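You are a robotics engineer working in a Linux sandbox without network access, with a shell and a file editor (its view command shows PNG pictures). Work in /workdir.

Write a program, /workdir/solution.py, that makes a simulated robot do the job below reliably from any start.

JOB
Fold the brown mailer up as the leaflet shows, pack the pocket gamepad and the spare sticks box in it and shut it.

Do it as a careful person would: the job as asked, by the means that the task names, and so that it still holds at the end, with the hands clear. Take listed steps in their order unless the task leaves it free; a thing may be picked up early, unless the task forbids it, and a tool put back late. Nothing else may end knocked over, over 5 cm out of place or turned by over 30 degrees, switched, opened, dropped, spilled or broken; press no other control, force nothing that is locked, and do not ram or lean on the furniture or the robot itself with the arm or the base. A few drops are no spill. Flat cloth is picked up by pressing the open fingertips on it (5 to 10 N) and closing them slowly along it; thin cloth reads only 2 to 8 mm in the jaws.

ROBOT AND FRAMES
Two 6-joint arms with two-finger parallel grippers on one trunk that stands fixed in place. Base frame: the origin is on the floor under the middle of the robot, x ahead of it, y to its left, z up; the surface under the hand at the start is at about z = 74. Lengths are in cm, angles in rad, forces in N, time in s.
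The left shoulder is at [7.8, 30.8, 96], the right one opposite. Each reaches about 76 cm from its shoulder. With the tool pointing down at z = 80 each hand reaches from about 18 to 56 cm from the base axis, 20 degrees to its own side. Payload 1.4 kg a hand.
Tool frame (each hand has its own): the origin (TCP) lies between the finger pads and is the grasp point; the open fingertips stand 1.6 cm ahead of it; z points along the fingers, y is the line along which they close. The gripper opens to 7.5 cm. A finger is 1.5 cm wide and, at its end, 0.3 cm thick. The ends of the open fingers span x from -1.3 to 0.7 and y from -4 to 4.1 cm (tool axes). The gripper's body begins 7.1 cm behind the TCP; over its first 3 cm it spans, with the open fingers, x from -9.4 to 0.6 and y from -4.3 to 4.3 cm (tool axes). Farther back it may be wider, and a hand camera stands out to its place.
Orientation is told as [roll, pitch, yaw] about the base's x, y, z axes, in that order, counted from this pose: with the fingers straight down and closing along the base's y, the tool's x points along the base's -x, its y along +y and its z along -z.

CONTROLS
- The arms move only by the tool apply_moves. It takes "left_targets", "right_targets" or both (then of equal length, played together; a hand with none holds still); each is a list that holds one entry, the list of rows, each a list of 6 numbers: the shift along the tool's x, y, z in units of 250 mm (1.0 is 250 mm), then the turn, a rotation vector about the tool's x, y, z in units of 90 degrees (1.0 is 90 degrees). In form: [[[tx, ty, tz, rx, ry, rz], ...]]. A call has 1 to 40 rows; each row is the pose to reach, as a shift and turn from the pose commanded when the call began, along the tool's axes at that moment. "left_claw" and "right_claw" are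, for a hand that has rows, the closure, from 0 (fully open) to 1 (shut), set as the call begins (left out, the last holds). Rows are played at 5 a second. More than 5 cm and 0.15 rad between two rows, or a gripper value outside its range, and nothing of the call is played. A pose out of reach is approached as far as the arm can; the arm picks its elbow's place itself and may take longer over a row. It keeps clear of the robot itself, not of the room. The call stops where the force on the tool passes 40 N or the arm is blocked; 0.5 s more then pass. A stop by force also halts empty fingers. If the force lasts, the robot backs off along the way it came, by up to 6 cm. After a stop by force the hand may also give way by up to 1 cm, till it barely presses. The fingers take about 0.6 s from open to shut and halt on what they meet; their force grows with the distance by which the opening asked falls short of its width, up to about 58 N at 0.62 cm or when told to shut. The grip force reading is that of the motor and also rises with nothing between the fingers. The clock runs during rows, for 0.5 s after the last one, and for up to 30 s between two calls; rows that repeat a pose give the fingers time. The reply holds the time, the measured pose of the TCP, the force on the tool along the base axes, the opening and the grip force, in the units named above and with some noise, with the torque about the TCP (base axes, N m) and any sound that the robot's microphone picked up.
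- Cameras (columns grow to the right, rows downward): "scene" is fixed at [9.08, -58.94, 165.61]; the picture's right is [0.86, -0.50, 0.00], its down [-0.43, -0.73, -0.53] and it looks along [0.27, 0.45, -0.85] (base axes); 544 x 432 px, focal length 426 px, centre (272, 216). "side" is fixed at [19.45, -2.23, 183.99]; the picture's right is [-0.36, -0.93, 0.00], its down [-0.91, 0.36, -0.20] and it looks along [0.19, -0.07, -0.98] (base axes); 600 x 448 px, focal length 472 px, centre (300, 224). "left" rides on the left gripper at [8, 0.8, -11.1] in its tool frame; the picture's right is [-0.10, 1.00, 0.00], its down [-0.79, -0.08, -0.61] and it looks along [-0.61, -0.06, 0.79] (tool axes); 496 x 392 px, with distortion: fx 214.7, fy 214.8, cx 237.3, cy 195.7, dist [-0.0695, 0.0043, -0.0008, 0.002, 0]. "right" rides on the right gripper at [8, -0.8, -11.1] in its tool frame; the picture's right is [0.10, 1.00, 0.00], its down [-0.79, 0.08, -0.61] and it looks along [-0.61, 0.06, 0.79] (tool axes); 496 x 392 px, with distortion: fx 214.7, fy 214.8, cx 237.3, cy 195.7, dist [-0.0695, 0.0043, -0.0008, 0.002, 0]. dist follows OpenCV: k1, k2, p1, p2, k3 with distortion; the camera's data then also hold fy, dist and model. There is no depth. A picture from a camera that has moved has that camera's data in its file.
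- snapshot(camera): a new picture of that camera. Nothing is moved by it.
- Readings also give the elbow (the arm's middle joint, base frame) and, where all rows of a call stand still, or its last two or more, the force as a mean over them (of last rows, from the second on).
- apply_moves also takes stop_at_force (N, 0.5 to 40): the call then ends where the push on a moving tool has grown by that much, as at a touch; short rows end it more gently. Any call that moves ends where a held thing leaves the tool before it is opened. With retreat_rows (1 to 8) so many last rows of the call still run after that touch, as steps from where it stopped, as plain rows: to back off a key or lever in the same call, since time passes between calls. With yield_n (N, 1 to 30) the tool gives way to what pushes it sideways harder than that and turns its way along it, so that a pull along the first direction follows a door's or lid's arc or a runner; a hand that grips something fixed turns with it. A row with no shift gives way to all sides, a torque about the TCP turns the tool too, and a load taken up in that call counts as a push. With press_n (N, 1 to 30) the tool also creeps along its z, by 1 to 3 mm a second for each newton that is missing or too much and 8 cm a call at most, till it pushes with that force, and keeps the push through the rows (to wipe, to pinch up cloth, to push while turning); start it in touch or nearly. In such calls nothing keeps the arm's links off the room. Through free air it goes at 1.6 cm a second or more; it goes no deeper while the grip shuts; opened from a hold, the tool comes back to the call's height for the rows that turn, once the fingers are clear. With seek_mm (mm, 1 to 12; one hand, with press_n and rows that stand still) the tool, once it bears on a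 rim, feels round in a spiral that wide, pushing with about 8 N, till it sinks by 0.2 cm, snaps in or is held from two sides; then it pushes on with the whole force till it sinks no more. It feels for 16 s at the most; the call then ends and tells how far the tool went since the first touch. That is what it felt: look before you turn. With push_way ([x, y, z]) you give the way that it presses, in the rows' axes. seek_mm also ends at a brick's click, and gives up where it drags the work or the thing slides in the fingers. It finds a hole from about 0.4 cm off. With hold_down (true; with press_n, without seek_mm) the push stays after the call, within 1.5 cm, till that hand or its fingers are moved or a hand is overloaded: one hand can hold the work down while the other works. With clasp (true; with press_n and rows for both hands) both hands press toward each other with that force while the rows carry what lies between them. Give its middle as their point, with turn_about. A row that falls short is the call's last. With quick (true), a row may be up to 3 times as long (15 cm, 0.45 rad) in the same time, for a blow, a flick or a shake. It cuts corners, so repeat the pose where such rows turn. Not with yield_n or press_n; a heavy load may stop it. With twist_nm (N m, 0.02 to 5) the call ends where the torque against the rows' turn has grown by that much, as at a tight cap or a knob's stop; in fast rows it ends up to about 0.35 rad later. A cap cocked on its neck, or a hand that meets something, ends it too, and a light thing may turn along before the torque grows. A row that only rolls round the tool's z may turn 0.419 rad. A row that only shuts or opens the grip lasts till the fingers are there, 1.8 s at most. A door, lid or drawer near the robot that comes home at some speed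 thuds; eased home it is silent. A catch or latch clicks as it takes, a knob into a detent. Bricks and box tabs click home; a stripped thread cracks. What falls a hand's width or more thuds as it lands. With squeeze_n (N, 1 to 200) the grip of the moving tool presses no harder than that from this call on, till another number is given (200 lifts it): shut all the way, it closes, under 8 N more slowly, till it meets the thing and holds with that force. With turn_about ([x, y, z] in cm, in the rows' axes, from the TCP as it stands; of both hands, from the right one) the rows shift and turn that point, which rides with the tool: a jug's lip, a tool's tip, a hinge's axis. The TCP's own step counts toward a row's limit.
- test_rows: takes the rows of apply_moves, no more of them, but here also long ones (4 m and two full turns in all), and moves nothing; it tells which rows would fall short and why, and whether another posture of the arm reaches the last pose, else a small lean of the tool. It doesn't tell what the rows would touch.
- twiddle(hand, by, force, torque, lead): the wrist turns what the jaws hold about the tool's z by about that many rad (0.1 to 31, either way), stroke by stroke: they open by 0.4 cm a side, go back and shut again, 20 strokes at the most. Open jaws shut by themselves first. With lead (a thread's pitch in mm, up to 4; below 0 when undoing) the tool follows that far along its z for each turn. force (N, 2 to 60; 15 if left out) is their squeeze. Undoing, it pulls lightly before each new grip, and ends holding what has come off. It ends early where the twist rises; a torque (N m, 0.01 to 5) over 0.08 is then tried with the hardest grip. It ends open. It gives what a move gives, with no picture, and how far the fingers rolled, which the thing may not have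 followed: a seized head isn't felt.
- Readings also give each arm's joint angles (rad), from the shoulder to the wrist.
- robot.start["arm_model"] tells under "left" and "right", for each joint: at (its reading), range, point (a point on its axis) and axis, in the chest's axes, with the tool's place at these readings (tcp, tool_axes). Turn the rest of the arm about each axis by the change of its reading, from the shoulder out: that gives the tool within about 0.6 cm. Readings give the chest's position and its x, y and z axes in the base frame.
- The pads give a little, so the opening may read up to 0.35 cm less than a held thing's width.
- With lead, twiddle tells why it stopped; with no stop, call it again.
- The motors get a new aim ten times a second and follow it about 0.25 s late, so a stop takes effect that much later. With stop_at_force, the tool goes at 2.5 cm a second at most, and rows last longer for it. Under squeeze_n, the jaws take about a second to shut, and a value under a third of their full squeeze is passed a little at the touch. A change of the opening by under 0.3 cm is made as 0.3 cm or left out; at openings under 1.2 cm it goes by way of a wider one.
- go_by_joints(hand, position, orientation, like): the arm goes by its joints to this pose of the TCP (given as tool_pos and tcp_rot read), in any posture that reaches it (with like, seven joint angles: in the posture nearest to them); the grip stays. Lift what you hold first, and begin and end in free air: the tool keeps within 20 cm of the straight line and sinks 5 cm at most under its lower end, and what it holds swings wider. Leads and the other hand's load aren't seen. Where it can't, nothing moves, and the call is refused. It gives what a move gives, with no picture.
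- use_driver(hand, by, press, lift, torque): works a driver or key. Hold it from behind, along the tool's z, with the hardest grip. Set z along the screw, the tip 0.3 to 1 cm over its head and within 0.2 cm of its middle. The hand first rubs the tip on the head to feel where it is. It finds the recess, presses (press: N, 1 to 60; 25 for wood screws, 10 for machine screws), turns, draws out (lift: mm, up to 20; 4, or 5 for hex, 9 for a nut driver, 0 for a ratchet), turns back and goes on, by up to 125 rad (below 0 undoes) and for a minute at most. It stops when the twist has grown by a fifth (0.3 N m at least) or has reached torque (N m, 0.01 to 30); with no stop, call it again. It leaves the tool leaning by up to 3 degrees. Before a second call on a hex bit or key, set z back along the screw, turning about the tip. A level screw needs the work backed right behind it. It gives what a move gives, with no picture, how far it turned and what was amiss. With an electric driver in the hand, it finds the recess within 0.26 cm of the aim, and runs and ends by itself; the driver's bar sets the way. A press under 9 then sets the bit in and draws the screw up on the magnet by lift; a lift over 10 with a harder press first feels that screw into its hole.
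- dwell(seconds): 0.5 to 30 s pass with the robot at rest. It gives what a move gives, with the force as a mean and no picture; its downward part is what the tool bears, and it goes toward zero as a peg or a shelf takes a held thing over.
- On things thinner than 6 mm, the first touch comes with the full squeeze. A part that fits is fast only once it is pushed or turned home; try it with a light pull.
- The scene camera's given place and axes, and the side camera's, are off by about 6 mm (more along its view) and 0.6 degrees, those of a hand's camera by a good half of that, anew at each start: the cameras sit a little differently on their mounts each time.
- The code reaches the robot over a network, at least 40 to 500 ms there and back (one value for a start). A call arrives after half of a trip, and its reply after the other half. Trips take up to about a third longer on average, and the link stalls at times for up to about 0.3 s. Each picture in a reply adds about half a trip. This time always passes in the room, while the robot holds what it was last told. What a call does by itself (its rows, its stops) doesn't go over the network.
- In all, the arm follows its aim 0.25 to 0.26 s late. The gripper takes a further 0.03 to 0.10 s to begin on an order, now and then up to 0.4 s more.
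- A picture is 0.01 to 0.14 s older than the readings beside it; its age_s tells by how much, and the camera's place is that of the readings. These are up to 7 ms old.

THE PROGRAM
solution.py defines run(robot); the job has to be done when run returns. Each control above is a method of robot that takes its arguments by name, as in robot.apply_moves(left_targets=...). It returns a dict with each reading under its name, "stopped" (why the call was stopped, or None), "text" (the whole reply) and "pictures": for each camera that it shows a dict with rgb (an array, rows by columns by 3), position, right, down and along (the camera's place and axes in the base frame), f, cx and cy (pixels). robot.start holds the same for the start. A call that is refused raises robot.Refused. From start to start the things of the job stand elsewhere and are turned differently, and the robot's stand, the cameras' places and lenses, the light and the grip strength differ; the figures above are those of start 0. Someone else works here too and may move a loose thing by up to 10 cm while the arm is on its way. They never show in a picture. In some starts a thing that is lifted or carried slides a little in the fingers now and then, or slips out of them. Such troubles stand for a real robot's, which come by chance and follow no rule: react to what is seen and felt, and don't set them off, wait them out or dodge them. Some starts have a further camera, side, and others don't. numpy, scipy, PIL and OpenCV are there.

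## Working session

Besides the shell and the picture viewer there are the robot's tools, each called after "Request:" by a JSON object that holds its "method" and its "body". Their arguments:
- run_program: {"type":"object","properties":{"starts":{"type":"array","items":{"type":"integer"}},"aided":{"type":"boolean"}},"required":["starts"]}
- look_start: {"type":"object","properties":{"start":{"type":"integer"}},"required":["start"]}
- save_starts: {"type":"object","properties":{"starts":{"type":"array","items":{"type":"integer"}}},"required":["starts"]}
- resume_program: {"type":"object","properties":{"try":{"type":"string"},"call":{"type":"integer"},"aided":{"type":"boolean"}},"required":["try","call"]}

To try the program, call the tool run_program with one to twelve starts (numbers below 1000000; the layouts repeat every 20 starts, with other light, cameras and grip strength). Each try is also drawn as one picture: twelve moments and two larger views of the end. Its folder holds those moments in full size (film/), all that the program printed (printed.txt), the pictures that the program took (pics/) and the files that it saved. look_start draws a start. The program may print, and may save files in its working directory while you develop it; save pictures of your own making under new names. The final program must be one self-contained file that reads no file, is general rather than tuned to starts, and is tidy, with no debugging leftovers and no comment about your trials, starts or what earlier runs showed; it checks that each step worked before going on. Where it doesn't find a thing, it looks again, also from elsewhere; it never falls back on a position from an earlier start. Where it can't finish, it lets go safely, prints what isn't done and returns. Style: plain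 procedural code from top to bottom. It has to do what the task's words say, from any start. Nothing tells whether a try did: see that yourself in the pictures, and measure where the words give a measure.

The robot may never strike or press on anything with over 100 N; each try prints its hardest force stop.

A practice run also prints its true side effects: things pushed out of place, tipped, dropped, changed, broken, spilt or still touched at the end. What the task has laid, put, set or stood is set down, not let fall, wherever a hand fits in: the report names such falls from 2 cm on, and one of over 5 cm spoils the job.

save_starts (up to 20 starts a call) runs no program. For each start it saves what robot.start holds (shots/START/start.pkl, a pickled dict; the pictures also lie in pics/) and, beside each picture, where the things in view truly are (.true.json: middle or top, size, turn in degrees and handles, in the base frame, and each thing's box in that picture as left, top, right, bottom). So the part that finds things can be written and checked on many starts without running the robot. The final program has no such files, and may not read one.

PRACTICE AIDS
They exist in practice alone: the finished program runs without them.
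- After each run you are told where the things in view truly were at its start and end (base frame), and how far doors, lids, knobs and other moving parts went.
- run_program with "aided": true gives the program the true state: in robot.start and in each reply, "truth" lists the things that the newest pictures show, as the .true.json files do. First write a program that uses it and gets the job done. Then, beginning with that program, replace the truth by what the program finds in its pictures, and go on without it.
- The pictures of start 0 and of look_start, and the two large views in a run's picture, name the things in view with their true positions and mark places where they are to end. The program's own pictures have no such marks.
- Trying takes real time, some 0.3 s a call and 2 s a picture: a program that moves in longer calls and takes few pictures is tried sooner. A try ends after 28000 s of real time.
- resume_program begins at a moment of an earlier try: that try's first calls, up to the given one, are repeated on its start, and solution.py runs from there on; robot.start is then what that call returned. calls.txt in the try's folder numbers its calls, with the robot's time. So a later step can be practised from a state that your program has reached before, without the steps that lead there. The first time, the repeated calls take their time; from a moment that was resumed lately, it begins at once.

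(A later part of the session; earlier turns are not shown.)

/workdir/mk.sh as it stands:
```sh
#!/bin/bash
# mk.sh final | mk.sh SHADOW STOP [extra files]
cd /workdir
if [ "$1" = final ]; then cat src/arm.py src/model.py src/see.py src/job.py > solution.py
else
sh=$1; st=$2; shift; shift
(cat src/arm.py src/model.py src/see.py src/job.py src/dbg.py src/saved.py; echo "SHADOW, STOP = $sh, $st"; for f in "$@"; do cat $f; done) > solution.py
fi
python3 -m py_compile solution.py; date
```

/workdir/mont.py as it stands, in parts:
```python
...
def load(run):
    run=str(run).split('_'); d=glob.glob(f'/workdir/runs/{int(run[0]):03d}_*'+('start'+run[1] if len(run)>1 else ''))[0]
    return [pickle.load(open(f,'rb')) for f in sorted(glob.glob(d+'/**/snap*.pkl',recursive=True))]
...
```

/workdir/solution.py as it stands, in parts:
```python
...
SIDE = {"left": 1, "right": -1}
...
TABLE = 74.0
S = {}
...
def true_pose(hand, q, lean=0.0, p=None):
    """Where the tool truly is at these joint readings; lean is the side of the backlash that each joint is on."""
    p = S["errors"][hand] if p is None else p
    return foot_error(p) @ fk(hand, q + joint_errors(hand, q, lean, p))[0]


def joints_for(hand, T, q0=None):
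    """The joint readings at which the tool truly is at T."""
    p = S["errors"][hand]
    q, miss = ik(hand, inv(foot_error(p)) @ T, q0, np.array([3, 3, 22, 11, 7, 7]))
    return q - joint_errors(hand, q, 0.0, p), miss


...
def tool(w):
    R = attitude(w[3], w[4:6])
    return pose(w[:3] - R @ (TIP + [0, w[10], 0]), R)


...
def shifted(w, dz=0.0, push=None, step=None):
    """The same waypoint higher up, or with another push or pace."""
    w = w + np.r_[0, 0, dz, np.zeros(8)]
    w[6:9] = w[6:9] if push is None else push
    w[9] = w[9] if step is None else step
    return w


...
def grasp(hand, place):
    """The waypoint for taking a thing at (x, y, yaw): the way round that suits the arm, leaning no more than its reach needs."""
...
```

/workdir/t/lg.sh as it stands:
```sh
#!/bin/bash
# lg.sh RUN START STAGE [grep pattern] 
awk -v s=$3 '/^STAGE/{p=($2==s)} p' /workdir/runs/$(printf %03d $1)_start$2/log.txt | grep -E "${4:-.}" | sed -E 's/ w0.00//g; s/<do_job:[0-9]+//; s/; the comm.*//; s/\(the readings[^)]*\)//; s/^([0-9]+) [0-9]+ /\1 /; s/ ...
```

```bash
cd /workdir; ./mk.sh 0 99; cat > t/g1.py <<'E'
import sys,pickle,numpy as np
sys.path.insert(0,'/workdir')
import solution as P
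from solution import *
S.update(pickle.load(open('/workdir/runs/074_start36/state_16.pkl','rb')))
print(np.degrees(S['arm']['right']['range']))
for place in ([58.4,-20,92.3],[59,-19.7,92.3]):
    place=np.array(place)
    hand='right'
    inward = (6, 30 * SIDE[hand]) - place[:2]
    print(grasp(hand,place))
    for lean in range(0, 31, 3):
        for yaw in sorted(place[2] % 180 - [0, 180], key=lambda yaw: abs(yaw + 30 * SIDE[hand])):
            w = np.r_[place[:2], TABLE + 0.45 + lean / 60, yaw, lean * inward / np.linalg.norm(inward), 0, 0, 0, 2.5, 0]
            out=[]
            for dz in (0,4,7):
                goal = tool(shifted(w, dz))
                q,m=joints_for(hand, goal)
                out.append('%s %.2f %.2f'%(np.degrees(q).round(),m,np.abs(true_pose(hand,q)-goal).max()))
            print(lean,round(yaw),*out)
E
python3 t/g1.py
```

```text
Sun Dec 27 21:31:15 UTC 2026
[[-148.  173.]
 [ -88.  118.]
 [   2.  175.]
 [ -88.   88.]
 [   2.  178.]
 [-118.  118.]]
[ 58.4  -20.    74.45  92.3   -0.    -0.     0.     0.     0.     2.5    0.  ]
0 92 [ 15.  76.  32.  68.  88. -76.] 0.00 0.03 [ 15.  73.  30.  73.  88. -76.] 0.01 0.06 [ 15.  67.  33.  73.  88. -76.] 0.02 0.12
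0 -88 [ 6. 69. 45. 62. 88. 95.] 0.00 0.03 [ 6. 67. 41. 69. 88. 95.] 0.00 0.03 [ 6. 65. 37. 73. 88. 95.] 0.01 0.05
3 92 [ 15.  69.  46.  59.  89. -76.] 0.00 0.03 [ 15.  67.  41.  65.  89. -76.] 0.00 0.03 [ 15.  67.  34.  72.  89. -76.] 0.00 0.03
3 -88 [ 5. 65. 55. 54. 88. 94.] 0.00 0.03 [ 5. 62. 51. 60. 88. 94.] 0.00 0.03 [ 5. 60. 47. 66. 88. 94.] 0.00 0.03
6 92 [ 15.  64.  55.  51.  89. -76.] 0.00 0.03 [ 15.  62.  51.  57.  89. -76.] 0.00 0.03 [ 15.  60.  47.  63.  89. -76.] 0.00 0.03
6 -88 [ 5. 61. 63. 47. 88. 94.] 0.00 0.03 [ 5. 57. 60. 53. 88. 94.] 0.00 0.03 [ 5. 56. 56. 59. 88. 94.] 0.00 0.03
9 92 [ 15.  61.  63.  44.  89. -76.] 0.00 0.03 [ 15.  57.  60.  50.  89. -76.] 0.00 0.03 [ 15.  56.  56.  56.  89. -76.] 0.00 0.03
9 -88 [ 5. 58. 69. 40. 88. 94.] 0.00 0.03 [ 5. 54. 67. 47. 88. 94.] 0.00 0.03 [ 5. 52. 64. 52. 88. 94.] 0.00 0.03
12 92 [ 15.  57.  70.  37.  89. -76.] 0.00 0.03 [ 15.  54.  67.  44.  89. -76.] 0.00 0.03 [ 15.  52.  64.  49.  89. -76.] 0.00 0.03
12 -88 [ 5. 55. 76. 34. 87. 94.] 0.00 0.03 [ 5. 51. 73. 40. 87. 94.] 0.00 0.03 [ 5. 49. 70. 46. 87. 94.] 0.00 0.03
15 92 [ 16.  55.  76.  31.  90. -76.] 0.00 0.03 [ 16.  51.  73.  37.  90. -76.] 0.00 0.03 [ 16.  48.  70.  43.  90. -76.] 0.00 0.03
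15 -88 [ 5. 52. 81. 28. 87. 94.] 0.00 0.03 [ 5. 48. 79. 34. 87. 94.] 0.00 0.03 [ 5. 46. 76. 39. 87. 94.] 0.00 0.03
18 92 [ 16.  52.  81.  25.  90. -76.] 0.00 0.03 [ 16.  48.  79.  31.  90. -76.] 0.00 0.03 [ 16.  46.  76.  36.  90. -76.] 0.00 0.02
18 -88 [ 5. 50. 86. 22. 87. 94.] 0.00 0.03 [ 5. 46. 84. 28. 87. 94.] 0.00 0.03 [ 5. 43. 82. 34. 87. 94.] 0.00 0.03
21 92 [ 16.  50.  86.  19.  90. -76.] 0.00 0.03 [ 16.  46.  84.  25.  90. -76.] 0.00 0.02 [ 16.  43.  82.  31.  90. -76.] 0.00 0.02
21 -88 [ 5. 48. 91. 16. 86. 94.] 0.00 0.03 [ 5. 44. 89. 22. 86. 94.] 0.00 0.02 [ 5. 41. 87. 28. 86. 94.] 0.00 0.02
24 92 [ 16.  48.  91.  13.  91. -76.] 0.00 0.02 [ 16.  44.  89.  19.  91. -76.] 0.00 0.02 [ 16.  41.  87.  25.  91. -76.] 0.00 0.02
24 -88 [ 5. 47. 95. 10. 86. 94.] 0.00 0.02 [ 5. 42. 94. 17. 86. 94.] 0.00 0.02 [ 5. 39. 91. 22. 86. 94.] 0.00 0.02
27 92 [ 16.  47.  95.   7.  91. -76.] 0.00 0.02 [ 16.  42.  94.  14.  91. -76.] 0.00 0.02 [ 16.  39.  92.  19.  91. -76.] 0.00 0.02
27 -88 [ 5. 46. 99.  4. 86. 94.] 0.00 0.02 [ 5. 40. 98. 11. 86. 94.] 0.00 0.02 [ 5. 37. 96. 16. 86. 94.] 0.00 0.02
30 92 [ 16.  46.  99.   1.  91. -76.] 0.00 0.02 [ 16.  40.  98.   8.  91. -76.] 0.00 0.02 [ 16.  37.  96.  13.  91. -76.] 0.00 0.02
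30 -88 [  5.  45. 103.  -2.  85.  94.] 0.00 0.02 [  5.  39. 102.   5.  85.  94.] 0.00 0.02 [  5.  35. 100.  11.  85.  94.] 0.00 0.02
[ 59.   -19.7   74.45 -87.7   -0.    -0.     0.     0.     0.     2.5    0.  ]
0 92 [ 15.  80.  24.  72.  88. -76.] 0.01 0.05 [ 16.  76.  24.  73.  91. -70.] 0.38 0.21 [ 15.  69.  31.  73.  89. -76.] 0.03 0.16
0 -88 [ 6. 72. 40. 64. 88. 95.] 0.00 0.03 [ 6. 71. 34. 72. 88. 95.] 0.00 0.03 [ 6. 66. 35. 73. 88. 95.] 0.01 0.08
3 92 [ 15.  72.  40.  61.  89. -76.] 0.00 0.03 [ 15.  71.  34.  69.  89. -76.] 0.00 0.03 [ 15.  69.  31.  73.  89. -76.] 0.01 0.06
3 -88 [ 6. 67. 51. 56. 88. 95.] 0.00 0.03 [ 6. 64. 47. 63. 88. 95.] 0.00 0.03 [ 6. 63. 42. 69. 88. 95.] 0.00 0.03
6 92 [ 15.  67.  51.  53.  89. -76.] 0.00 0.03 [ 15.  64.  47.  60.  89. -76.] 0.00 0.03 [ 15.  63.  41.  66.  89. -76.] 0.00 0.03
6 -88 [ 6. 63. 59. 49. 88. 95.] 0.00 0.03 [ 6. 59. 56. 55. 88. 95.] 0.00 0.03 [ 6. 58. 52. 60. 88. 95.] 0.00 0.03
9 92 [ 16.  62.  59.  46.  89. -76.] 0.00 0.03 [ 16.  59.  56.  52.  89. -76.] 0.00 0.03 [ 16.  58.  52.  58.  89. -76.] 0.00 0.03
9 -88 [ 6. 59. 66. 42. 88. 95.] 0.00 0.03 [ 6. 56. 64. 48. 88. 95.] 0.00 0.03 [ 6. 54. 60. 53. 88. 95.] 0.00 0.03
12 92 [ 16.  59.  66.  39.  89. -75.] 0.00 0.03 [ 16.  56.  64.  45.  89. -75.] 0.00 0.03 [ 16.  54.  60.  50.  89. -75.] 0.00 0.03
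12 -88 [ 5. 56. 73. 35. 87. 95.] 0.00 0.03 [ 5. 52. 70. 42. 87. 95.] 0.00 0.03 [ 5. 50. 67. 47. 87. 95.] 0.00 0.03
15 92 [ 16.  56.  73.  32.  90. -75.] 0.00 0.03 [ 16.  52.  70.  39.  90. -75.] 0.00 0.03 [ 16.  50.  67.  44.  90. -75.] 0.00 0.03
15 -88 [ 5. 54. 78. 29. 87. 95.] 0.00 0.03 [ 5. 50. 76. 35. 87. 95.] 0.00 0.03 [ 5. 47. 73. 41. 87. 95.] 0.00 0.03
18 92 [ 16.  54.  78.  26.  90. -75.] 0.00 0.03 [ 16.  50.  76.  33.  90. -75.] 0.00 0.03 [ 16.  47.  73.  38.  90. -75.] 0.00 0.02
18 -88 [ 5. 51. 84. 23. 87. 94.] 0.00 0.03 [ 5. 47. 82. 29. 87. 94.] 0.00 0.03 [ 5. 44. 79. 35. 87. 94.] 0.00 0.03
21 92 [ 16.  51.  84.  20.  90. -75.] 0.00 0.03 [ 16.  47.  82.  27.  90. -75.] 0.00 0.02 [ 16.  44.  79.  32.  90. -75.] 0.00 0.02
21 -88 [ 5. 50. 89. 17. 86. 94.] 0.00 0.03 [ 5. 45. 87. 24. 86. 94.] 0.00 0.02 [ 5. 42. 84. 29. 86. 94.] 0.00 0.02
24 92 [ 16.  50.  89.  14.  91. -75.] 0.00 0.02 [ 16.  45.  87.  21.  91. -75.] 0.00 0.02 [ 16.  42.  84.  26.  91. -75.] 0.00 0.02
24 -88 [ 5. 48. 93. 11. 86. 94.] 0.00 0.02 [ 5. 43. 91. 18. 86. 94.] 0.00 0.02 [ 5. 40. 89. 23. 86. 94.] 0.00 0.02
27 92 [ 16.  48.  93.   8.  91. -75.] 0.00 0.02 [ 16.  43.  91.  15.  91. -75.] 0.00 0.02 [ 16.  40.  89.  20.  91. -75.] 0.00 0.02
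27 -88 [ 5. 47. 97.  5. 86. 95.] 0.00 0.02 [ 5. 42. 96. 12. 86. 95.] 0.00 0.02 [ 5. 38. 94. 17. 86. 95.] 0.00 0.02
30 92 [ 16.  47.  97.   2.  91. -75.] 0.00 0.02 [ 16.  41.  96.   9.  91. -75.] 0.00 0.02 [ 16.  38.  94.  14.  91. -75.] 0.00 0.02
30 -88 [  5.  46. 101.  -1.  86.  95.] 0.00 0.02 [  5.  40. 100.   6.  86.  95.] 0.00 0.02 [ 5. 37. 98. 11. 86. 95.] 0.00 0.02
```

```bash
cd /workdir; cat runs/075_start20/printed.txt; for s in 20 29 25 37 36 22 27 35; do echo == $s; for k in 12 13; do W=150 t/lg.sh 74 $s $k "latch_side:10(7|8)|TRY" | tail -12; done; done 2>&1 | head -150
```

```text
start 0.85 38.4
sq4 0.85 38.6 None 
sq4 again 0.85 38.7 None 
sq4 0.99 0.85 38.8 None 
sq4 0.94 0.85 38.8 None 
full 0.85 38.3 None 
sq4 0.85 38.6 None 
full 0.85 38.5 None 
sq4 0.85 39.0 None 
full 0.85 39.0 None 
sq4 0.85 38.7 None 
full 0.85 39.4 None 
w0.80 0.85 39.0 None 
full 0.85 38.9 None 
w0.85 0.9 18.7 None 
full 0.9 19.0 None 
w0.90 0.92 11.2 None 
full 0.85 57.9 None 
w0.95 1.01 7.0 None 
full 0.85 49.2 None 
w1.00 0.94 2.4 None 
== 20
 TRY 1
 TRY 2
 TRY 1
== 29
 TRY 1
 TRY 2
 TRY 3
 TRY 1
== 25
 TRY 1
 TRY 1
 TRY 2
== 37
 TRY 1
 TRY 1
 TRY 2
== 36
 TRY 1
 TRY 1
== 22
 TRY 1
 TRY 1
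== 27
 TRY 1
 TRY 1
== 35
 TRY 1
 TRY 1
```

```bash
cd /workdir; for s in 20 29 25 37 36 22 27 35; do echo == $s; for k in 12 13; do W=150 t/lg.sh 74 $s $k "latch_side|TRY" | grep -E "TRY|w0?\.[789]|w1\.[01]" | sed -E 's/latch_side:[0-9]+<fold_side:[0-9]+//; s/BOX\([^)]*\) err\([^)]*\)//'; done; done 2>&1 | cut -c1-130 | head -120
```

```text
== 20
 TRY 1
310  innerL=111 lid=1 topL=69 | l(-3.6,10.3,2.7) off(-.3,.3,-.1) F(0,-1,0) w0.85 
311  | l(-3.7,10.3,2.7) off(-.4,.4,-.1) F(0,-1,0) w0.85 
312  | l(-3.7,10.2,2.7) off(-.4,.2,-.1) F(-1,1,7) w0.85 
313  | l(-3.7,10.2,2.6) off(-.4,.2,-.2) F(-2,0,10) w0.85 
314  | l(-3.7,10.1,2.6) off(-.4,.2,-.2) F(0,-1,14) w0.85 
315  | l(-3.8,10.0,2.6) off(-.5,.1,-.2) F(-1,-1,19) w0.85 
316 let_go:743<latch_side:1172 front=82 innerL=110 | l(-3.9,10.3,1.8) off(-.2,.2,-.8) F(0,2,-1) w1.15 
 TRY 2
330  innerL=111 topL=69 | l(-3.6,10.2,2.4) off(-.3,.3,-.4) F(1,-1,-2) w0.85 
331  | l(-3.6,10.2,2.4) off(-.3,.3,-.4) F(1,-3,0) w0.92 
332  | l(-3.7,10.1,2.4) off(-.4,.2,-.4) F(0,0,5) w0.92 
333  innerL=105 topL=75 | l(-3.7,10.1,2.4) off(-.4,.2,-.4) F(-1,0,8) w0.92 
334  front=88 innerL=100 topL=80 | l(-3.8,10.1,1.8) off(-.5,.1,-1.0) F(0,-1,9) w0.94 heard: click, click 
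 TRY 1
372  innerR=109 topR=71 | r(-3.7,-10.1,3.0) off(-.4,-.1,.2) F(0,2,2) w0.85 
373  | r(-3.7,-10.1,3.0) off(-.4,-.1,.2) F(0,2,1) w0.92 
374  innerR=104 topR=76 | r(-3.8,-10.0,2.9) off(-.5,.0,.1) F(-1,1,8) w0.94 
375  innerR=100 topR=81 | r(-3.8,-9.9,2.8) off(-.5,.1,0) F(0,0,12) w0.94 heard: click, click 
== 29
 TRY 1
 TRY 2
285  | l(-3.7,10.0,2.6) off(-.4,.1,-.2) F(2,-3,-1) w0.92 
286  | l(-3.8,9.8,2.6) off(-.5,-.1,-.2) F(-1,-1,4) w0.92 
287  innerL=109 topL=71 | l(-3.8,9.8,2.6) off(-.5,-.2,-.2) F(1,-2,10) w0.92 
288  front=83 innerL=104 topL=76 | l(-4.1,9.8,2.0) off(-.8,-.1,-.8) F(0,-2,8) w0.95 
289  innerL=102 topL=79 | l(-4.3,9.7,1.2) off(-1.0,-.2,-1.6) F(2,-3,7) w0.92 
 TRY 3
304  innerL=91 topL=89 | l(-3.6,10.2,2.7) off(-.3,.2,-.1) F(0,-2,0) w0.86 
305  | l(-3.6,10.2,2.7) off(-.3,.2,-.1) F(1,-2,0) w0.95 
306  | l(-3.8,10.1,2.6) off(-.4,.2,-.2) F(-2,0,8) w0.95 
307  | l(-3.8,10.1,2.6) off(-.5,.1,-.2) F(0,-1,9) w0.95 
308  | l(-3.9,10.0,2.1) off(-.6,.1,-.7) F(1,-1,9) w0.95 
309  | l(-3.9,9.9,1.8) off(-.6,.0,-1.0) F(1,-4,12) w0.95 
 TRY 1
348  innerR=110 topR=70 | r(-3.5,-10.1,2.8) off(-.2,-.1,0) F(2,2,-1) w0.84 
349  | r(-3.6,-10.1,2.7) off(-.3,-.1,-.1) F(2,1,-1) w0.92 
350  innerR=105 topR=75 | r(-3.6,-10.0,2.6) off(-.3,0,-.2) F(0,-0,6) w0.92 
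351  front=89 innerR=100 topR=80 | r(-3.6,-10.0,2.6) off(-.3,0,-.2) F(-1,1,10) w0.92 heard: click, click 
== 25
 TRY 1
273  innerL=113 outerL=90 topL=67 | l(-3.8,10.0,2.6) off(-.5,.1,-.2) F(1,-4,-1) w0.84 
274  | l(-3.9,10.0,2.5) off(-.6,.1,-.3) F(1,-2,0) w0.91 
275  innerL=112 topL=68 | l(-3.8,10.0,2.5) off(-.5,.0,-.3) F(-1,0,5) w0.91 
276  innerL=103 topL=78 | l(-3.9,9.9,2.4) off(-.6,-.1,-.4) F(-1,-1,9) w0.91 
277  innerL=101 topL=80 | l(-4.0,10.1,1.8) off(-.7,.1,-1.0) F(1,-3,10) w0.95 
278  | l(-3.9,10.0,1.5) off(-.6,0,-1.3) F(2,-2,10) w0.95 
 TRY 1
 TRY 2
343  innerR=107 topR=73 | r(-3.5,-10.2,2.9) off(-.2,-.3,.1) F(2,1,0) w0.84 
344  | r(-3.6,-10.2,2.9) off(-.2,-.3,.1) F(0,1,0) w0.91 
345  innerR=100 topR=81 | r(-3.6,-10.2,2.9) off(-.3,-.2,.1) F(0,0,7) w0.95 heard: click, click 
== 37
 TRY 1
272  back=87 innerL=108 topL=72 | l(-3.8,10.2,2.8) off(-.5,.2,.0) F(1,-2,-2) w0.85 
273  | l(-3.8,10.0,2.9) off(-.5,.1,.1) F(1,-1,0) w0.93 
274  | l(-3.8,10.0,2.8) off(-.5,.0,.0) F(0,0,7) w0.93 
275  innerL=99 topL=81 | l(-3.7,10.0,2.6) off(-.4,.0,-.2) F(0,-0,10) w0.95 heard: click, click 
 TRY 1
312  innerR=110 topR=70 | r(-3.3,-10.4,2.7) off(.0,-.4,-.1) F(1,2,0) w0.88 
313  | r(-3.3,-10.4,2.7) off(.0,-.4,-.1) F(1,2,-2) w0.88 
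314  | r(-3.2,-10.3,2.8) off(.1,-.3,.0) F(-2,0,8) w0.88 
315  | r(-3.2,-10.3,2.8) off(.1,-.3,.0) F(1,1,12) w0.88 
316  | r(-3.1,-10.3,2.8) off(.2,-.3,.0) F(0,0,15) w0.88 
317  | r(-3.2,-10.2,2.8) off(.1,-.3,0) F(-1,-1,19) w0.88 
 TRY 2
332  innerR=111 topR=69 | r(-3.6,-10.2,2.6) off(-.3,-.3,-.2) F(2,2,0) w0.85 
333  | r(-3.7,-10.2,2.6) off(-.3,-.3,-.2) F(0,1,1) w0.93 
334  | r(-3.6,-10.2,2.7) off(-.3,-.2,-.1) F(-1,1,5) w0.93 
335  innerR=106 topR=74 | r(-3.5,-10.2,2.6) off(-.2,-.2,-.2) F(0,0,9) w0.93 
336  front=89 innerR=99 topR=81 | r(-3.5,-10.1,2.4) off(-.2,-.2,-.4) F(0,1,11) w0.95 heard: click, click 
== 36
 TRY 1
248  innerL=110 topL=70 | l(-3.5,10.0,2.9) off(-.2,.0,.1) F(2,-2,-1) w0.84 
249  | l(-3.5,10.0,2.9) off(-.2,.0,.1) F(1,-2,0) w0.92 
250  innerL=102 topL=78 | l(-3.5,9.9,2.9) off(-.2,0,.1) F(0,-2,7) w0.94 
251  front=88 innerL=100 topL=81 | l(-3.5,9.9,2.7) off(-.2,-.1,-.1) F(0,-1,9) w0.94 heard: click, click 
 TRY 1
290  innerR=103 lid=2 topR=77 | r(-3.7,-10.4,2.8) off(-.4,-.4,.0) F(2,2,-1) w0.86 
291  | r(-3.7,-10.4,2.8) off(-.4,-.4,.0) F(1,2,-1) w0.93 
292  innerR=101 topR=79 | r(-3.7,-10.2,2.8) off(-.4,-.3,.0) F(0,0,6) w0.94 
293  innerR=99 topR=81 | r(-3.6,-10.2,2.6) off(-.3,-.2,-.2) F(0,1,10) w0.94 heard: click, click 
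== 22
 TRY 1
277  innerL=110 topL=70 | l(-4.0,10.0,2.9) off(-.7,.1,.1) F(2,-2,2) w0.84 
278  | l(-4.0,10.1,2.9) off(-.7,.1,.1) F(1,-1,1) w0.91 
279  innerL=106 topL=74 | l(-4.0,10.0,2.8) off(-.7,0,-.0) F(-1,-1,7) w0.91 
280  innerL=99 topL=81 | l(-4.1,9.9,2.5) off(-.8,-.1,-.3) F(0,-1,9) w0.95 heard: click, click 
 TRY 1
319  innerR=110 topR=70 | r(-3.5,-10.2,2.9) off(-.2,-.2,.1) F(2,2,1) w0.84 
320  | r(-3.5,-10.2,2.9) off(-.2,-.2,.1) F(1,0,0) w0.91 
321  innerR=102 topR=78 | r(-3.5,-10.1,2.8) off(-.2,-.2,.0) F(-2,0,7) w0.91 
322  innerR=100 topR=81 | r(-3.5,-10.1,2.8) off(-.2,-.1,0) F(0,1,10) w0.95 heard: click, click 
== 27
 TRY 1
270  back=88 innerL=108 lid=4 topL=72 | l(-3.7,10.1,3.0) off(-.4,.1,.2) F(2,-1,1) w0.85 
271  | l(-3.8,10.0,3.0) off(-.5,.1,.2) F(1,-1,2) w0.92 
272  innerL=105 topL=75 | l(-3.8,9.9,3.0) off(-.5,0,.2) F(0,0,8) w0.92 
273  front=87 innerL=100 topL=81 | l(-3.7,9.9,2.9) off(-.4,-.1,.1) F(0,1,13) w0.94 heard: click, click 
 TRY 1
311  innerR=103 topR=77 | r(-3.7,-10.3,2.9) off(-.4,-.3,.1) F(0,1,0) w0.85 
312  | r(-3.8,-10.3,2.8) off(-.5,-.3,.0) F(-1,0,-0) w0.92 
313  front=88 innerR=100 topR=80 | r(-3.7,-10.4,2.8) off(-.4,-.4,.0) F(-2,-1,8) w0.94 heard: click, click 
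== 35
 TRY 1
295  back=86 innerL=112 lid=5 topL=68 | l(-3.8,10.2,2.7) off(-.5,.2,-.1) F(0,-2,0) w0.84 
296  | l(-3.8,10.2,2.7) off(-.5,.2,-.1) F(1,-1,0) w0.92 
297  innerL=108 topL=72 | l(-3.9,10.0,2.5) off(-.6,.1,-.3) F(-1,0,6) w0.92 
298  innerL=100 topL=81 | l(-3.8,9.9,2.5) off(-.5,-.1,-.3) F(1,-2,11) w0.94 heard: click, click 
 TRY 1
337  innerR=109 topR=71 | r(-3.6,-10.2,2.8) off(-.3,-.2,0) F(2,1,-2) w0.84 
338  | r(-3.6,-10.2,2.7) off(-.3,-.2,-.1) F(0,0,-1) w0.92 
339  innerR=104 topR=77 | r(-3.6,-10.2,2.7) off(-.3,-.2,-.1) F(2,0,6) w0.92 
340  innerR=99 topR=81 | r(-3.5,-10.2,2.4) off(-.2,-.3,-.4) F(0,-1,8) w0.94 heard: click, click 
```

```bash
cd /workdir; for s in 20 29 25 37 36 22 27 35; do echo == $s; for k in 12 13; do W=210 t/lg.sh 74 $s $k "raise_side|hold:|LOOK" | grep -B2 -A3 "raise_side:[0-9]*<" | grep -E "LOOK|hold:|raise_side" | head -9| sed -E 's/<fold_side:[0-9]+//; s/ F\([^)]*\)//g; s/ w[0-9.]+//g; s/ [a-z]+[LR]?=[-0-9/]+//g' | grep -E "BOX|LOOK|hold"; done; done 2>&1 | cut -c1-170 | head -70
```

```text
== 20
297 raise_side:1140 BOX(38.1,-5.8,-2.0,8.0) err(-.2,.1,.4) | l(-3.9,25.1,2.0) off(-.6,.1,.0) r(5.8,-9.0,13.7) off(.3,-.2,.7) 
298 raise_side:1142 BOX(38.5,-6.5,-3.0,7.0) err(-.6,.8,1.4) | l(-2.9,20.5,2.8) off(.4,-.1,.3) 
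299 raise_side:1143 BOX(38.1,-6.1,-3.0,.0) err(-.2,.4,1.4) | r(5.6,-7.9,11.9) off(.1,-.1,.4) l(-3.0,19.7,4.2) off(.3,.0,-.1) F(3,2,-3
 LOOK [57] share 0.99 box (38.4,-6.3,-3.4) err (.29,-.34,-.42)
 LOOK [58] share 0.99 box (38.3,-6.2,-3.8) err (.17,-.22,-.81)
 LOOK [61] share 0.99 box (38.1,-5.5,-2.1) err (-.02,-.22,-.13)
360 raise_side:1140 BOX(38.4,-5.0,-1.0,5.0) err(-.3,-.5,-1.1) | r(-3.7,-24.8,2.0) off(-.4,.2,.0) l(5.6,9.2,12.6) off(.1,.4,-.4) 
362 raise_side:1143 BOX(38.3,-4.9,-1.0,.0) err(-.2,-.6,-1.1) | l(5.5,8.3,11.4) off(.1,.5,-.1) r(-3.2,-19.8,4.4) off(.1,-.2,.1) 
 LOOK [62] share 0.98 box (38.5,-5.2,-1.4) err (.27,-.32,.62)
== 29
244 raise_side:1140 BOX(36.8,-3.7,-1.0,8.0) err(-.3,-.1,1.0) | l(-3.8,24.9,1.8) off(-.5,-.1,-.2) r(5.6,-8.7,13.0) off(.1,.1,.0) 
245 raise_side:1142 BOX(37.1,-4.3,-2.0,7.0) err(-.6,.5,2.0) | l(-2.9,21.0,3.0) off(.4,.3,.4) 
246 raise_side:1143 BOX(36.8,-4.0,-1.0,.0) err(-.3,.2,1.0) | r(5.4,-8.0,11.3) off(-.1,-.2,-.2) l(-3.0,20.0,4.3) off(.3,.4,.0)
 LOOK [46, 47] share 0.99 box (37.0,-3.9,-1.1) err (.15,.02,-.11)
267 travel:719<hold:1068 | r(7.7,-16.1,16.9) off(0,-.1,-.2) 
 LOOK [53] share 0.97 box (37.2,-3.5,-2.4) err (.14,.10,-.37)
335 raise_side:1140 BOX(37.4,-3.2,-1.0,5.0) err(-.2,-.3,-1.4) | r(-3.6,-24.9,1.9) off(-.3,.1,-.1) l(5.4,8.7,12.5) off(-.1,-.1,-.5) 
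336 raise_side:1142 BOX(37.8,-2.8,-1.0,5.0) err(-.6,-.7,-1.4) | r(-3.0,-20.8,2.7) off(.3,-.2,.1) 
337 raise_side:1143 BOX(37.3,-3.0,-1.0,.0) err(-.1,-.5,-1.4) | l(5.4,7.9,11.5) off(-.1,.1,0) r(-3.3,-19.8,4.3) off(0,-.2,.0) 
 LOOK [54] share 0.98 box (37.4,-3.0,-1.1) err (.18,.04,-.05)
== 25
259 raise_side:1140 BOX(38.9,-4.0,1.0,6.0) err(.2,.6,.7) | l(-3.6,25.0,1.8) off(-.3,-.1,-.2) r(5.6,-9.3,12.5) off(.2,-.5,-.5) 
260 raise_side:1142 BOX(39.2,-4.7,1.0,6.0) err(-.1,1.3,.7) | l(-3.2,20.8,2.9) off(.1,.2,.3) 
261 raise_side:1143 BOX(39.3,-4.1,1.0,.0) err(-.2,.7,.7) | r(6.1,-8.4,11.5) off(.6,-.6,0) l(-3.1,19.9,4.5) off(.2,.2,.2) 
 LOOK [47] share 0.99 box (39.6,-4.4,1.5) err (.49,-.57,-.52)
 LOOK [50] share 0.99 box (39.3,-3.7,1.7) err (.17,.12,-.31)
304 raise_side:1140 BOX(38.9,-3.2,2.0,5.0) err(.4,-.5,-.3) | r(-3.5,-25.2,1.8) off(-.2,-.2,-.2) l(5.4,9.3,12.7) off(-.2,.5,-.3) 
306 raise_side:1143 BOX(38.5,-3.0,3.0,3.0) err(.8,-.7,-1.3) | l(5.2,8.5,11.1) off(-.3,.7,-.4) r(-3.2,-19.6,4.4) off(.1,.0,.1) 
 LOOK [51, 52] share 0.96 box (38.7,-2.8,2.6) err (.25,-.17,-.35)
== 37
260 raise_side:1140 BOX(37.7,5.2,1.0,7.0) err(.1,.3,.5) | l(-3.7,24.8,1.9) off(-.4,-.3,-.1) r(5.4,-9.0,12.5) off(-.1,-.2,-.5) 
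261 raise_side:1142 BOX(38.1,4.8,1.0,7.0) err(-.3,.7,.5) | l(-3.0,21.1,2.8) off(.3,.5,.2) 
262 raise_side:1143 BOX(37.8,5.0,1.0,1.0) err(.0,.5,.5) | r(5.7,-8.3,11.3) off(.2,-.4,-.2) l(-3.0,20.1,4.3) off(.3,.5,.0) 
 LOOK [52] share 0.99 box (38.0,4.7,.3) err (.35,-.29,-.65)
 LOOK [55] share 0.99 box (38.4,5.1,1.5) err (.27,-.01,.49)
299 raise_side:1140 BOX(38.0,5.5,2.0,4.0) err(.4,-.4,-.5) | r(-3.4,-25.0,1.8) off(-.1,0,-.2) l(5.3,9.0,12.6) off(-.2,.2,-.4) 
300 raise_side:1142 BOX(38.3,5.7,2.0,4.0) err(.1,-.6,-.5) | r(-3.3,-20.8,2.9) off(.0,-.2,.3) 
301 raise_side:1143 BOX(38.0,5.4,2.0,2.0) err(.4,-.3,-.5) | l(5.6,8.0,11.4) off(.1,.2,-.1) r(-3.3,-19.7,4.5) off(.0,-.1,.3) 
 LOOK [56] share 0.98 box (38.4,5.6,2.6) err (.35,.17,.63)
== 36
235 raise_side:1140 BOX(37.4,2.3,1.0,7.0) err(.3,.3,1.1) | l(-3.5,25.0,2.0) off(-.2,0,.0) r(5.2,-9.0,12.8) off(-.3,-.2,-.2) 
236 raise_side:1142 BOX(37.8,1.6,1.0,6.0) err(-.1,1.0,1.1) | l(-3.1,21.0,2.8) off(.2,.4,.2) 
237 raise_side:1143 BOX(37.9,2.0,2.0,.0) err(-.2,.6,.1) | r(5.6,-8.3,11.4) off(.1,-.5,-.1) l(-3.1,19.9,4.4) off(.2,.3,.1) 
 LOOK [46] share 0.99 box (38.1,1.8,1.0) err (.16,-.21,-1.00)
 LOOK [49] share 0.98 box (38.2,2.1,1.4) err (-.02,.10,-.61)
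277 raise_side:1140 BOX(38.2,2.5,2.0,4.0) err(0,-.4,-.6) | r(-3.9,-24.9,1.8) off(-.6,.1,-.2) l(5.4,8.9,12.6) off(-.1,.1,-.4) 
278 raise_side:1142 BOX(38.4,2.9,2.0,4.0) err(-.2,-.8,-.6) | r(-2.8,-20.9,2.9) off(.5,-.3,.3) 
279 raise_side:1143 BOX(38.3,2.4,2.0,.0) err(-.1,-.3,-.6) | l(5.5,8.0,11.4) off(0,.2,-.1) r(-2.9,-19.8,4.5) off(.4,-.1,.3) 
 LOOK [50] share 0.98 box (38.3,2.7,2.3) err (-.02,.30,.35)
== 22
264 raise_side:1140 BOX(38.0,2.9,.0,7.0) err(-.2,.4,.6) | l(-3.5,25.2,1.7) off(-.2,.2,-.3) r(5.8,-9.1,13.0) off(.3,-.3,0) 
265 raise_side:1142 BOX(38.4,2.4,-1.0,7.0) err(-.6,.9,1.6) | l(-3.3,20.7,2.9) off(0,.1,.3) 
266 raise_side:1143 BOX(38.1,2.7,.0,1.0) err(-.3,.6,.6) | r(5.8,-8.2,11.5) off(.3,-.4,0) l(-3.4,19.7,4.5) off(-.1,.1,.2) 
 LOOK [53] share 0.99 box (38.2,2.6,.0) err (.27,-.08,.00)
 LOOK [56] share 0.97 box (38.4,2.8,1.1) err (.02,.10,.14)
306 raise_side:1140 BOX(38.1,3.2,2.0,4.0) err(.3,-.4,-.9) | r(-3.7,-25.0,1.7) off(-.4,0,-.3) l(5.4,9.2,12.6) off(-.1,.4,-.4) 
307 raise_side:1142 BOX(38.3,3.5,2.0,4.0) err(.1,-.7,-.9) | r(-3.3,-20.7,3.0) off(.0,-.1,.4) 
308 raise_side:1143 BOX(38.2,3.1,2.0,1.0) err(.2,-.3,-.9) | l(5.4,8.0,11.5) off(-.1,.2,.0) r(-3.2,-19.7,4.5) off(.1,-.1,.3) 
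 LOOK [57] share 0.98 box (38.5,3.3,2.6) err (.34,.18,1.64)
== 27
257 raise_side:1140 BOX(37.3,-1.1,-3.0,7.0) err(.3,.3,1.2) | l(-3.6,25.0,1.9) off(-.3,0,-.1) r(5.3,-9.0,12.7) off(-.2,-.2,-.3) 
258 raise_side:1142 BOX(37.6,-1.7,-3.0,6.0) err(0,.9,1.2) | l(-3.2,21.0,2.8) off(.1,.3,.2) 
259 raise_side:1143 BOX(37.5,-1.4,-3.0,.0) err(.1,.6,1.2) | r(5.5,-8.2,11.4) off(-.1,-.4,-.1) l(-3.3,19.8,4.4) off(.0,.2,.1) F(2,3,-
 LOOK [50] share 0.99 box (37.7,-1.6,-3.3) err (.16,-.21,-.25)
 LOOK [53] share 1.00 box (37.9,-1.4,-2.3) err (.21,.04,-.32)
299 raise_side:1140 BOX(38.1,-1.1,-1.0,4.0) err(-.2,-.3,-1.3) | r(-3.7,-24.9,1.9) off(-.4,.1,-.1) l(5.6,9.1,12.5) off(.1,.3,-.5) 
300 raise_side:1142 BOX(38.3,-.7,-1.0,4.0) err(-.4,-.7,-1.3) | r(-3.1,-20.9,2.8) off(.2,-.3,.2) 
301 raise_side:1143 BOX(38.2,-1.1,-2.0,.0) err(-.3,-.3,-.3) | l(5.9,8.1,11.3) off(.4,.3,-.2) r(-3.1,-19.9,4.5) off(.2,-.2,.2) 
 LOOK [54] share 0.98 box (38.7,-1.1,.3) err (.59,-.02,2.32)
```

```bash
cd /workdir; W=190 t/lg.sh 74 25 13 | head -34 | tail -26
```

```text
295 travel:719<hold:1068 | l(5.7,15.9,17.1) off(.3,-.1,-.2) F(-5,-1,-1) w7.49 
296 hold:1069<fold_side:1177 | l(5.7,7.6,11.4) off(.1,-.2,-.1) F(0,0,2) w7.49 
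297 hold:1071<fold_side:1177 | l(5.3,7.9,11.1) off(-.2,.1,-.4) F(3,0,-2) w2.01 
298 hold:1072<fold_side:1177 BOX(39.1,-3.8,2.0,1.0) err(.6,-.2,-.7) back=88 | l(5.3,8.1,11.1) off(-.2,.3,-.4) F(2,-2,0) w0.23 
299 hold:1075<fold_side:1177 | l(5.2,8.0,11.1) off(-.3,.2,-.4) F(2,-1,5) w0.23 
300 travel:719<look:785 | r(-1.4,-23.2,14.9) off(.1,-.3,-.1) F(-3,-2,1) w7.45 
 LOOK [50] share 0.99 box (39.3,-3.7,1.7) err (.17,.12,-.31) lid=-1/3
303 travel:719<raise_side:1139 | r(-3.5,-25.0,8.0) off(-.2,0,-.0) F(-1,0,2) 
304 raise_side:1140<fold_side:1184 BOX(38.9,-3.2,2.0,5.0) err(.4,-.5,-.3) | r(-3.5,-25.2,1.8) off(-.2,-.2,-.2) F(-3,2,2) l(5.4,9.3,12.7) off(-.2,.5,-.3) F(2,0,-2) w0.23 
305 raise_side:1142<fold_side:1184 innerR=2 outerR=4 topR=2 | r(-3.4,-20.6,2.9) off(-.1,.0,.3) F(3,-4,-2) 
306 raise_side:1143<fold_side:1184 BOX(38.5,-3.0,3.0,3.0) err(.8,-.7,-1.3) innerR=8 outerR=18 topR=9 | l(5.2,8.5,11.1) off(-.3,.7,-.4) F(0,0,12) w0.23 r(-3.2,-19.6,4.4) off(.1,.0,.1) F(2,-3,
307 raise_side:1145<fold_side:1184 innerR=5 outerR=61 topR=6 | r(-3.1,-14.1,8.8) off(.2,.2,.1) F(3,-2,-1) 
308 raise_side:1146<fold_side:1184 outerR=65 | r(-3.4,-13.6,9.0) off(-.1,.3,.1) F(-1,0,2) w1.60 
309 raise_side:1147<fold_side:1184 backR=88 outerR=78 | r(-3.3,-11.7,9.5) off(.0,.1,.1) F(4,-2,-2) w3.19 
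310 latch_side:1158<fold_side:1185 BOX(38.2,-2.8,1.0,1.0) err(1.0,-.3,.7) backR=90 frontR=90 innerR=9 lid=2 outerR=90 topR=24 wingL=2 wingR=-2 | r(-2.8,-10.7,5.5) off(.5,-.7,.5) F(-1,-12,6) 
311 latch_side:1159<fold_side:1185 topR=31 | r(-2.9,-10.5,5.2) off(.4,-.5,.9) F(-3,-11,14) w3.23 
312 latch_side:1161<fold_side:1185 innerR=13 outerR=89 topR=99 wingR=-4 | r(-2.8,-10.1,4.1) off(.5,-.2,.8) F(-1,-6,25) w3.34 
313 latch_side:1163<fold_side:1185 innerR=10 lid=0 | r(-3.2,-10.5,4.3) off(.1,-.5,1.0) F(1,-11,14) w3.19 
314 latch_side:1164<fold_side:1185 BOX(38.5,-2.6,2.0,.0) err(.7,-.5,-.3) innerR=12 wingR=-2 | r(-3.0,-8.2,4.9) off(.0,.0,.0) F(-3,0,1) w3.23 stopped in row 3 (right hand): the force on the t
315 let_go:744<withdraw:1286 innerR=9 outerR=86 topR=91 | r(-3.0,-8.2,5.0) off(0,.0,.1) F(0,-1,0) w4.71 
316 let_go:745<withdraw:1286 backR=86 frontR=88 innerR=5 outerR=51 topR=58 | r(-4.4,-12.6,10.1) off(-.1,-.2,-.2) F(2,1,-2) w4.71 
317 travel:719<withdraw:1287 | r(-1.9,-23.0,14.9) off(-.3,0,-.1) F(-3,1,-1) w4.71 
319 release:1049<withdraw:1283 | l(5.0,8.2,11.1) off(.0,.0,0) F(1,1,1) w0.23 
320 let_go:744<release:1050 lid=2 | l(4.9,8.3,11.0) off(-.1,.0,0) F(0,0,1) w7.49 
321 let_go:745<release:1050 | l(4.7,16.8,16.3) off(-.2,.5,-.6) F(-2,-1,-1) w7.49 
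322 travel:719<release:1051 | l(-1.6,22.0,14.7) off(-.3,-.1,-.3) F(4,0,0) w7.49 
```

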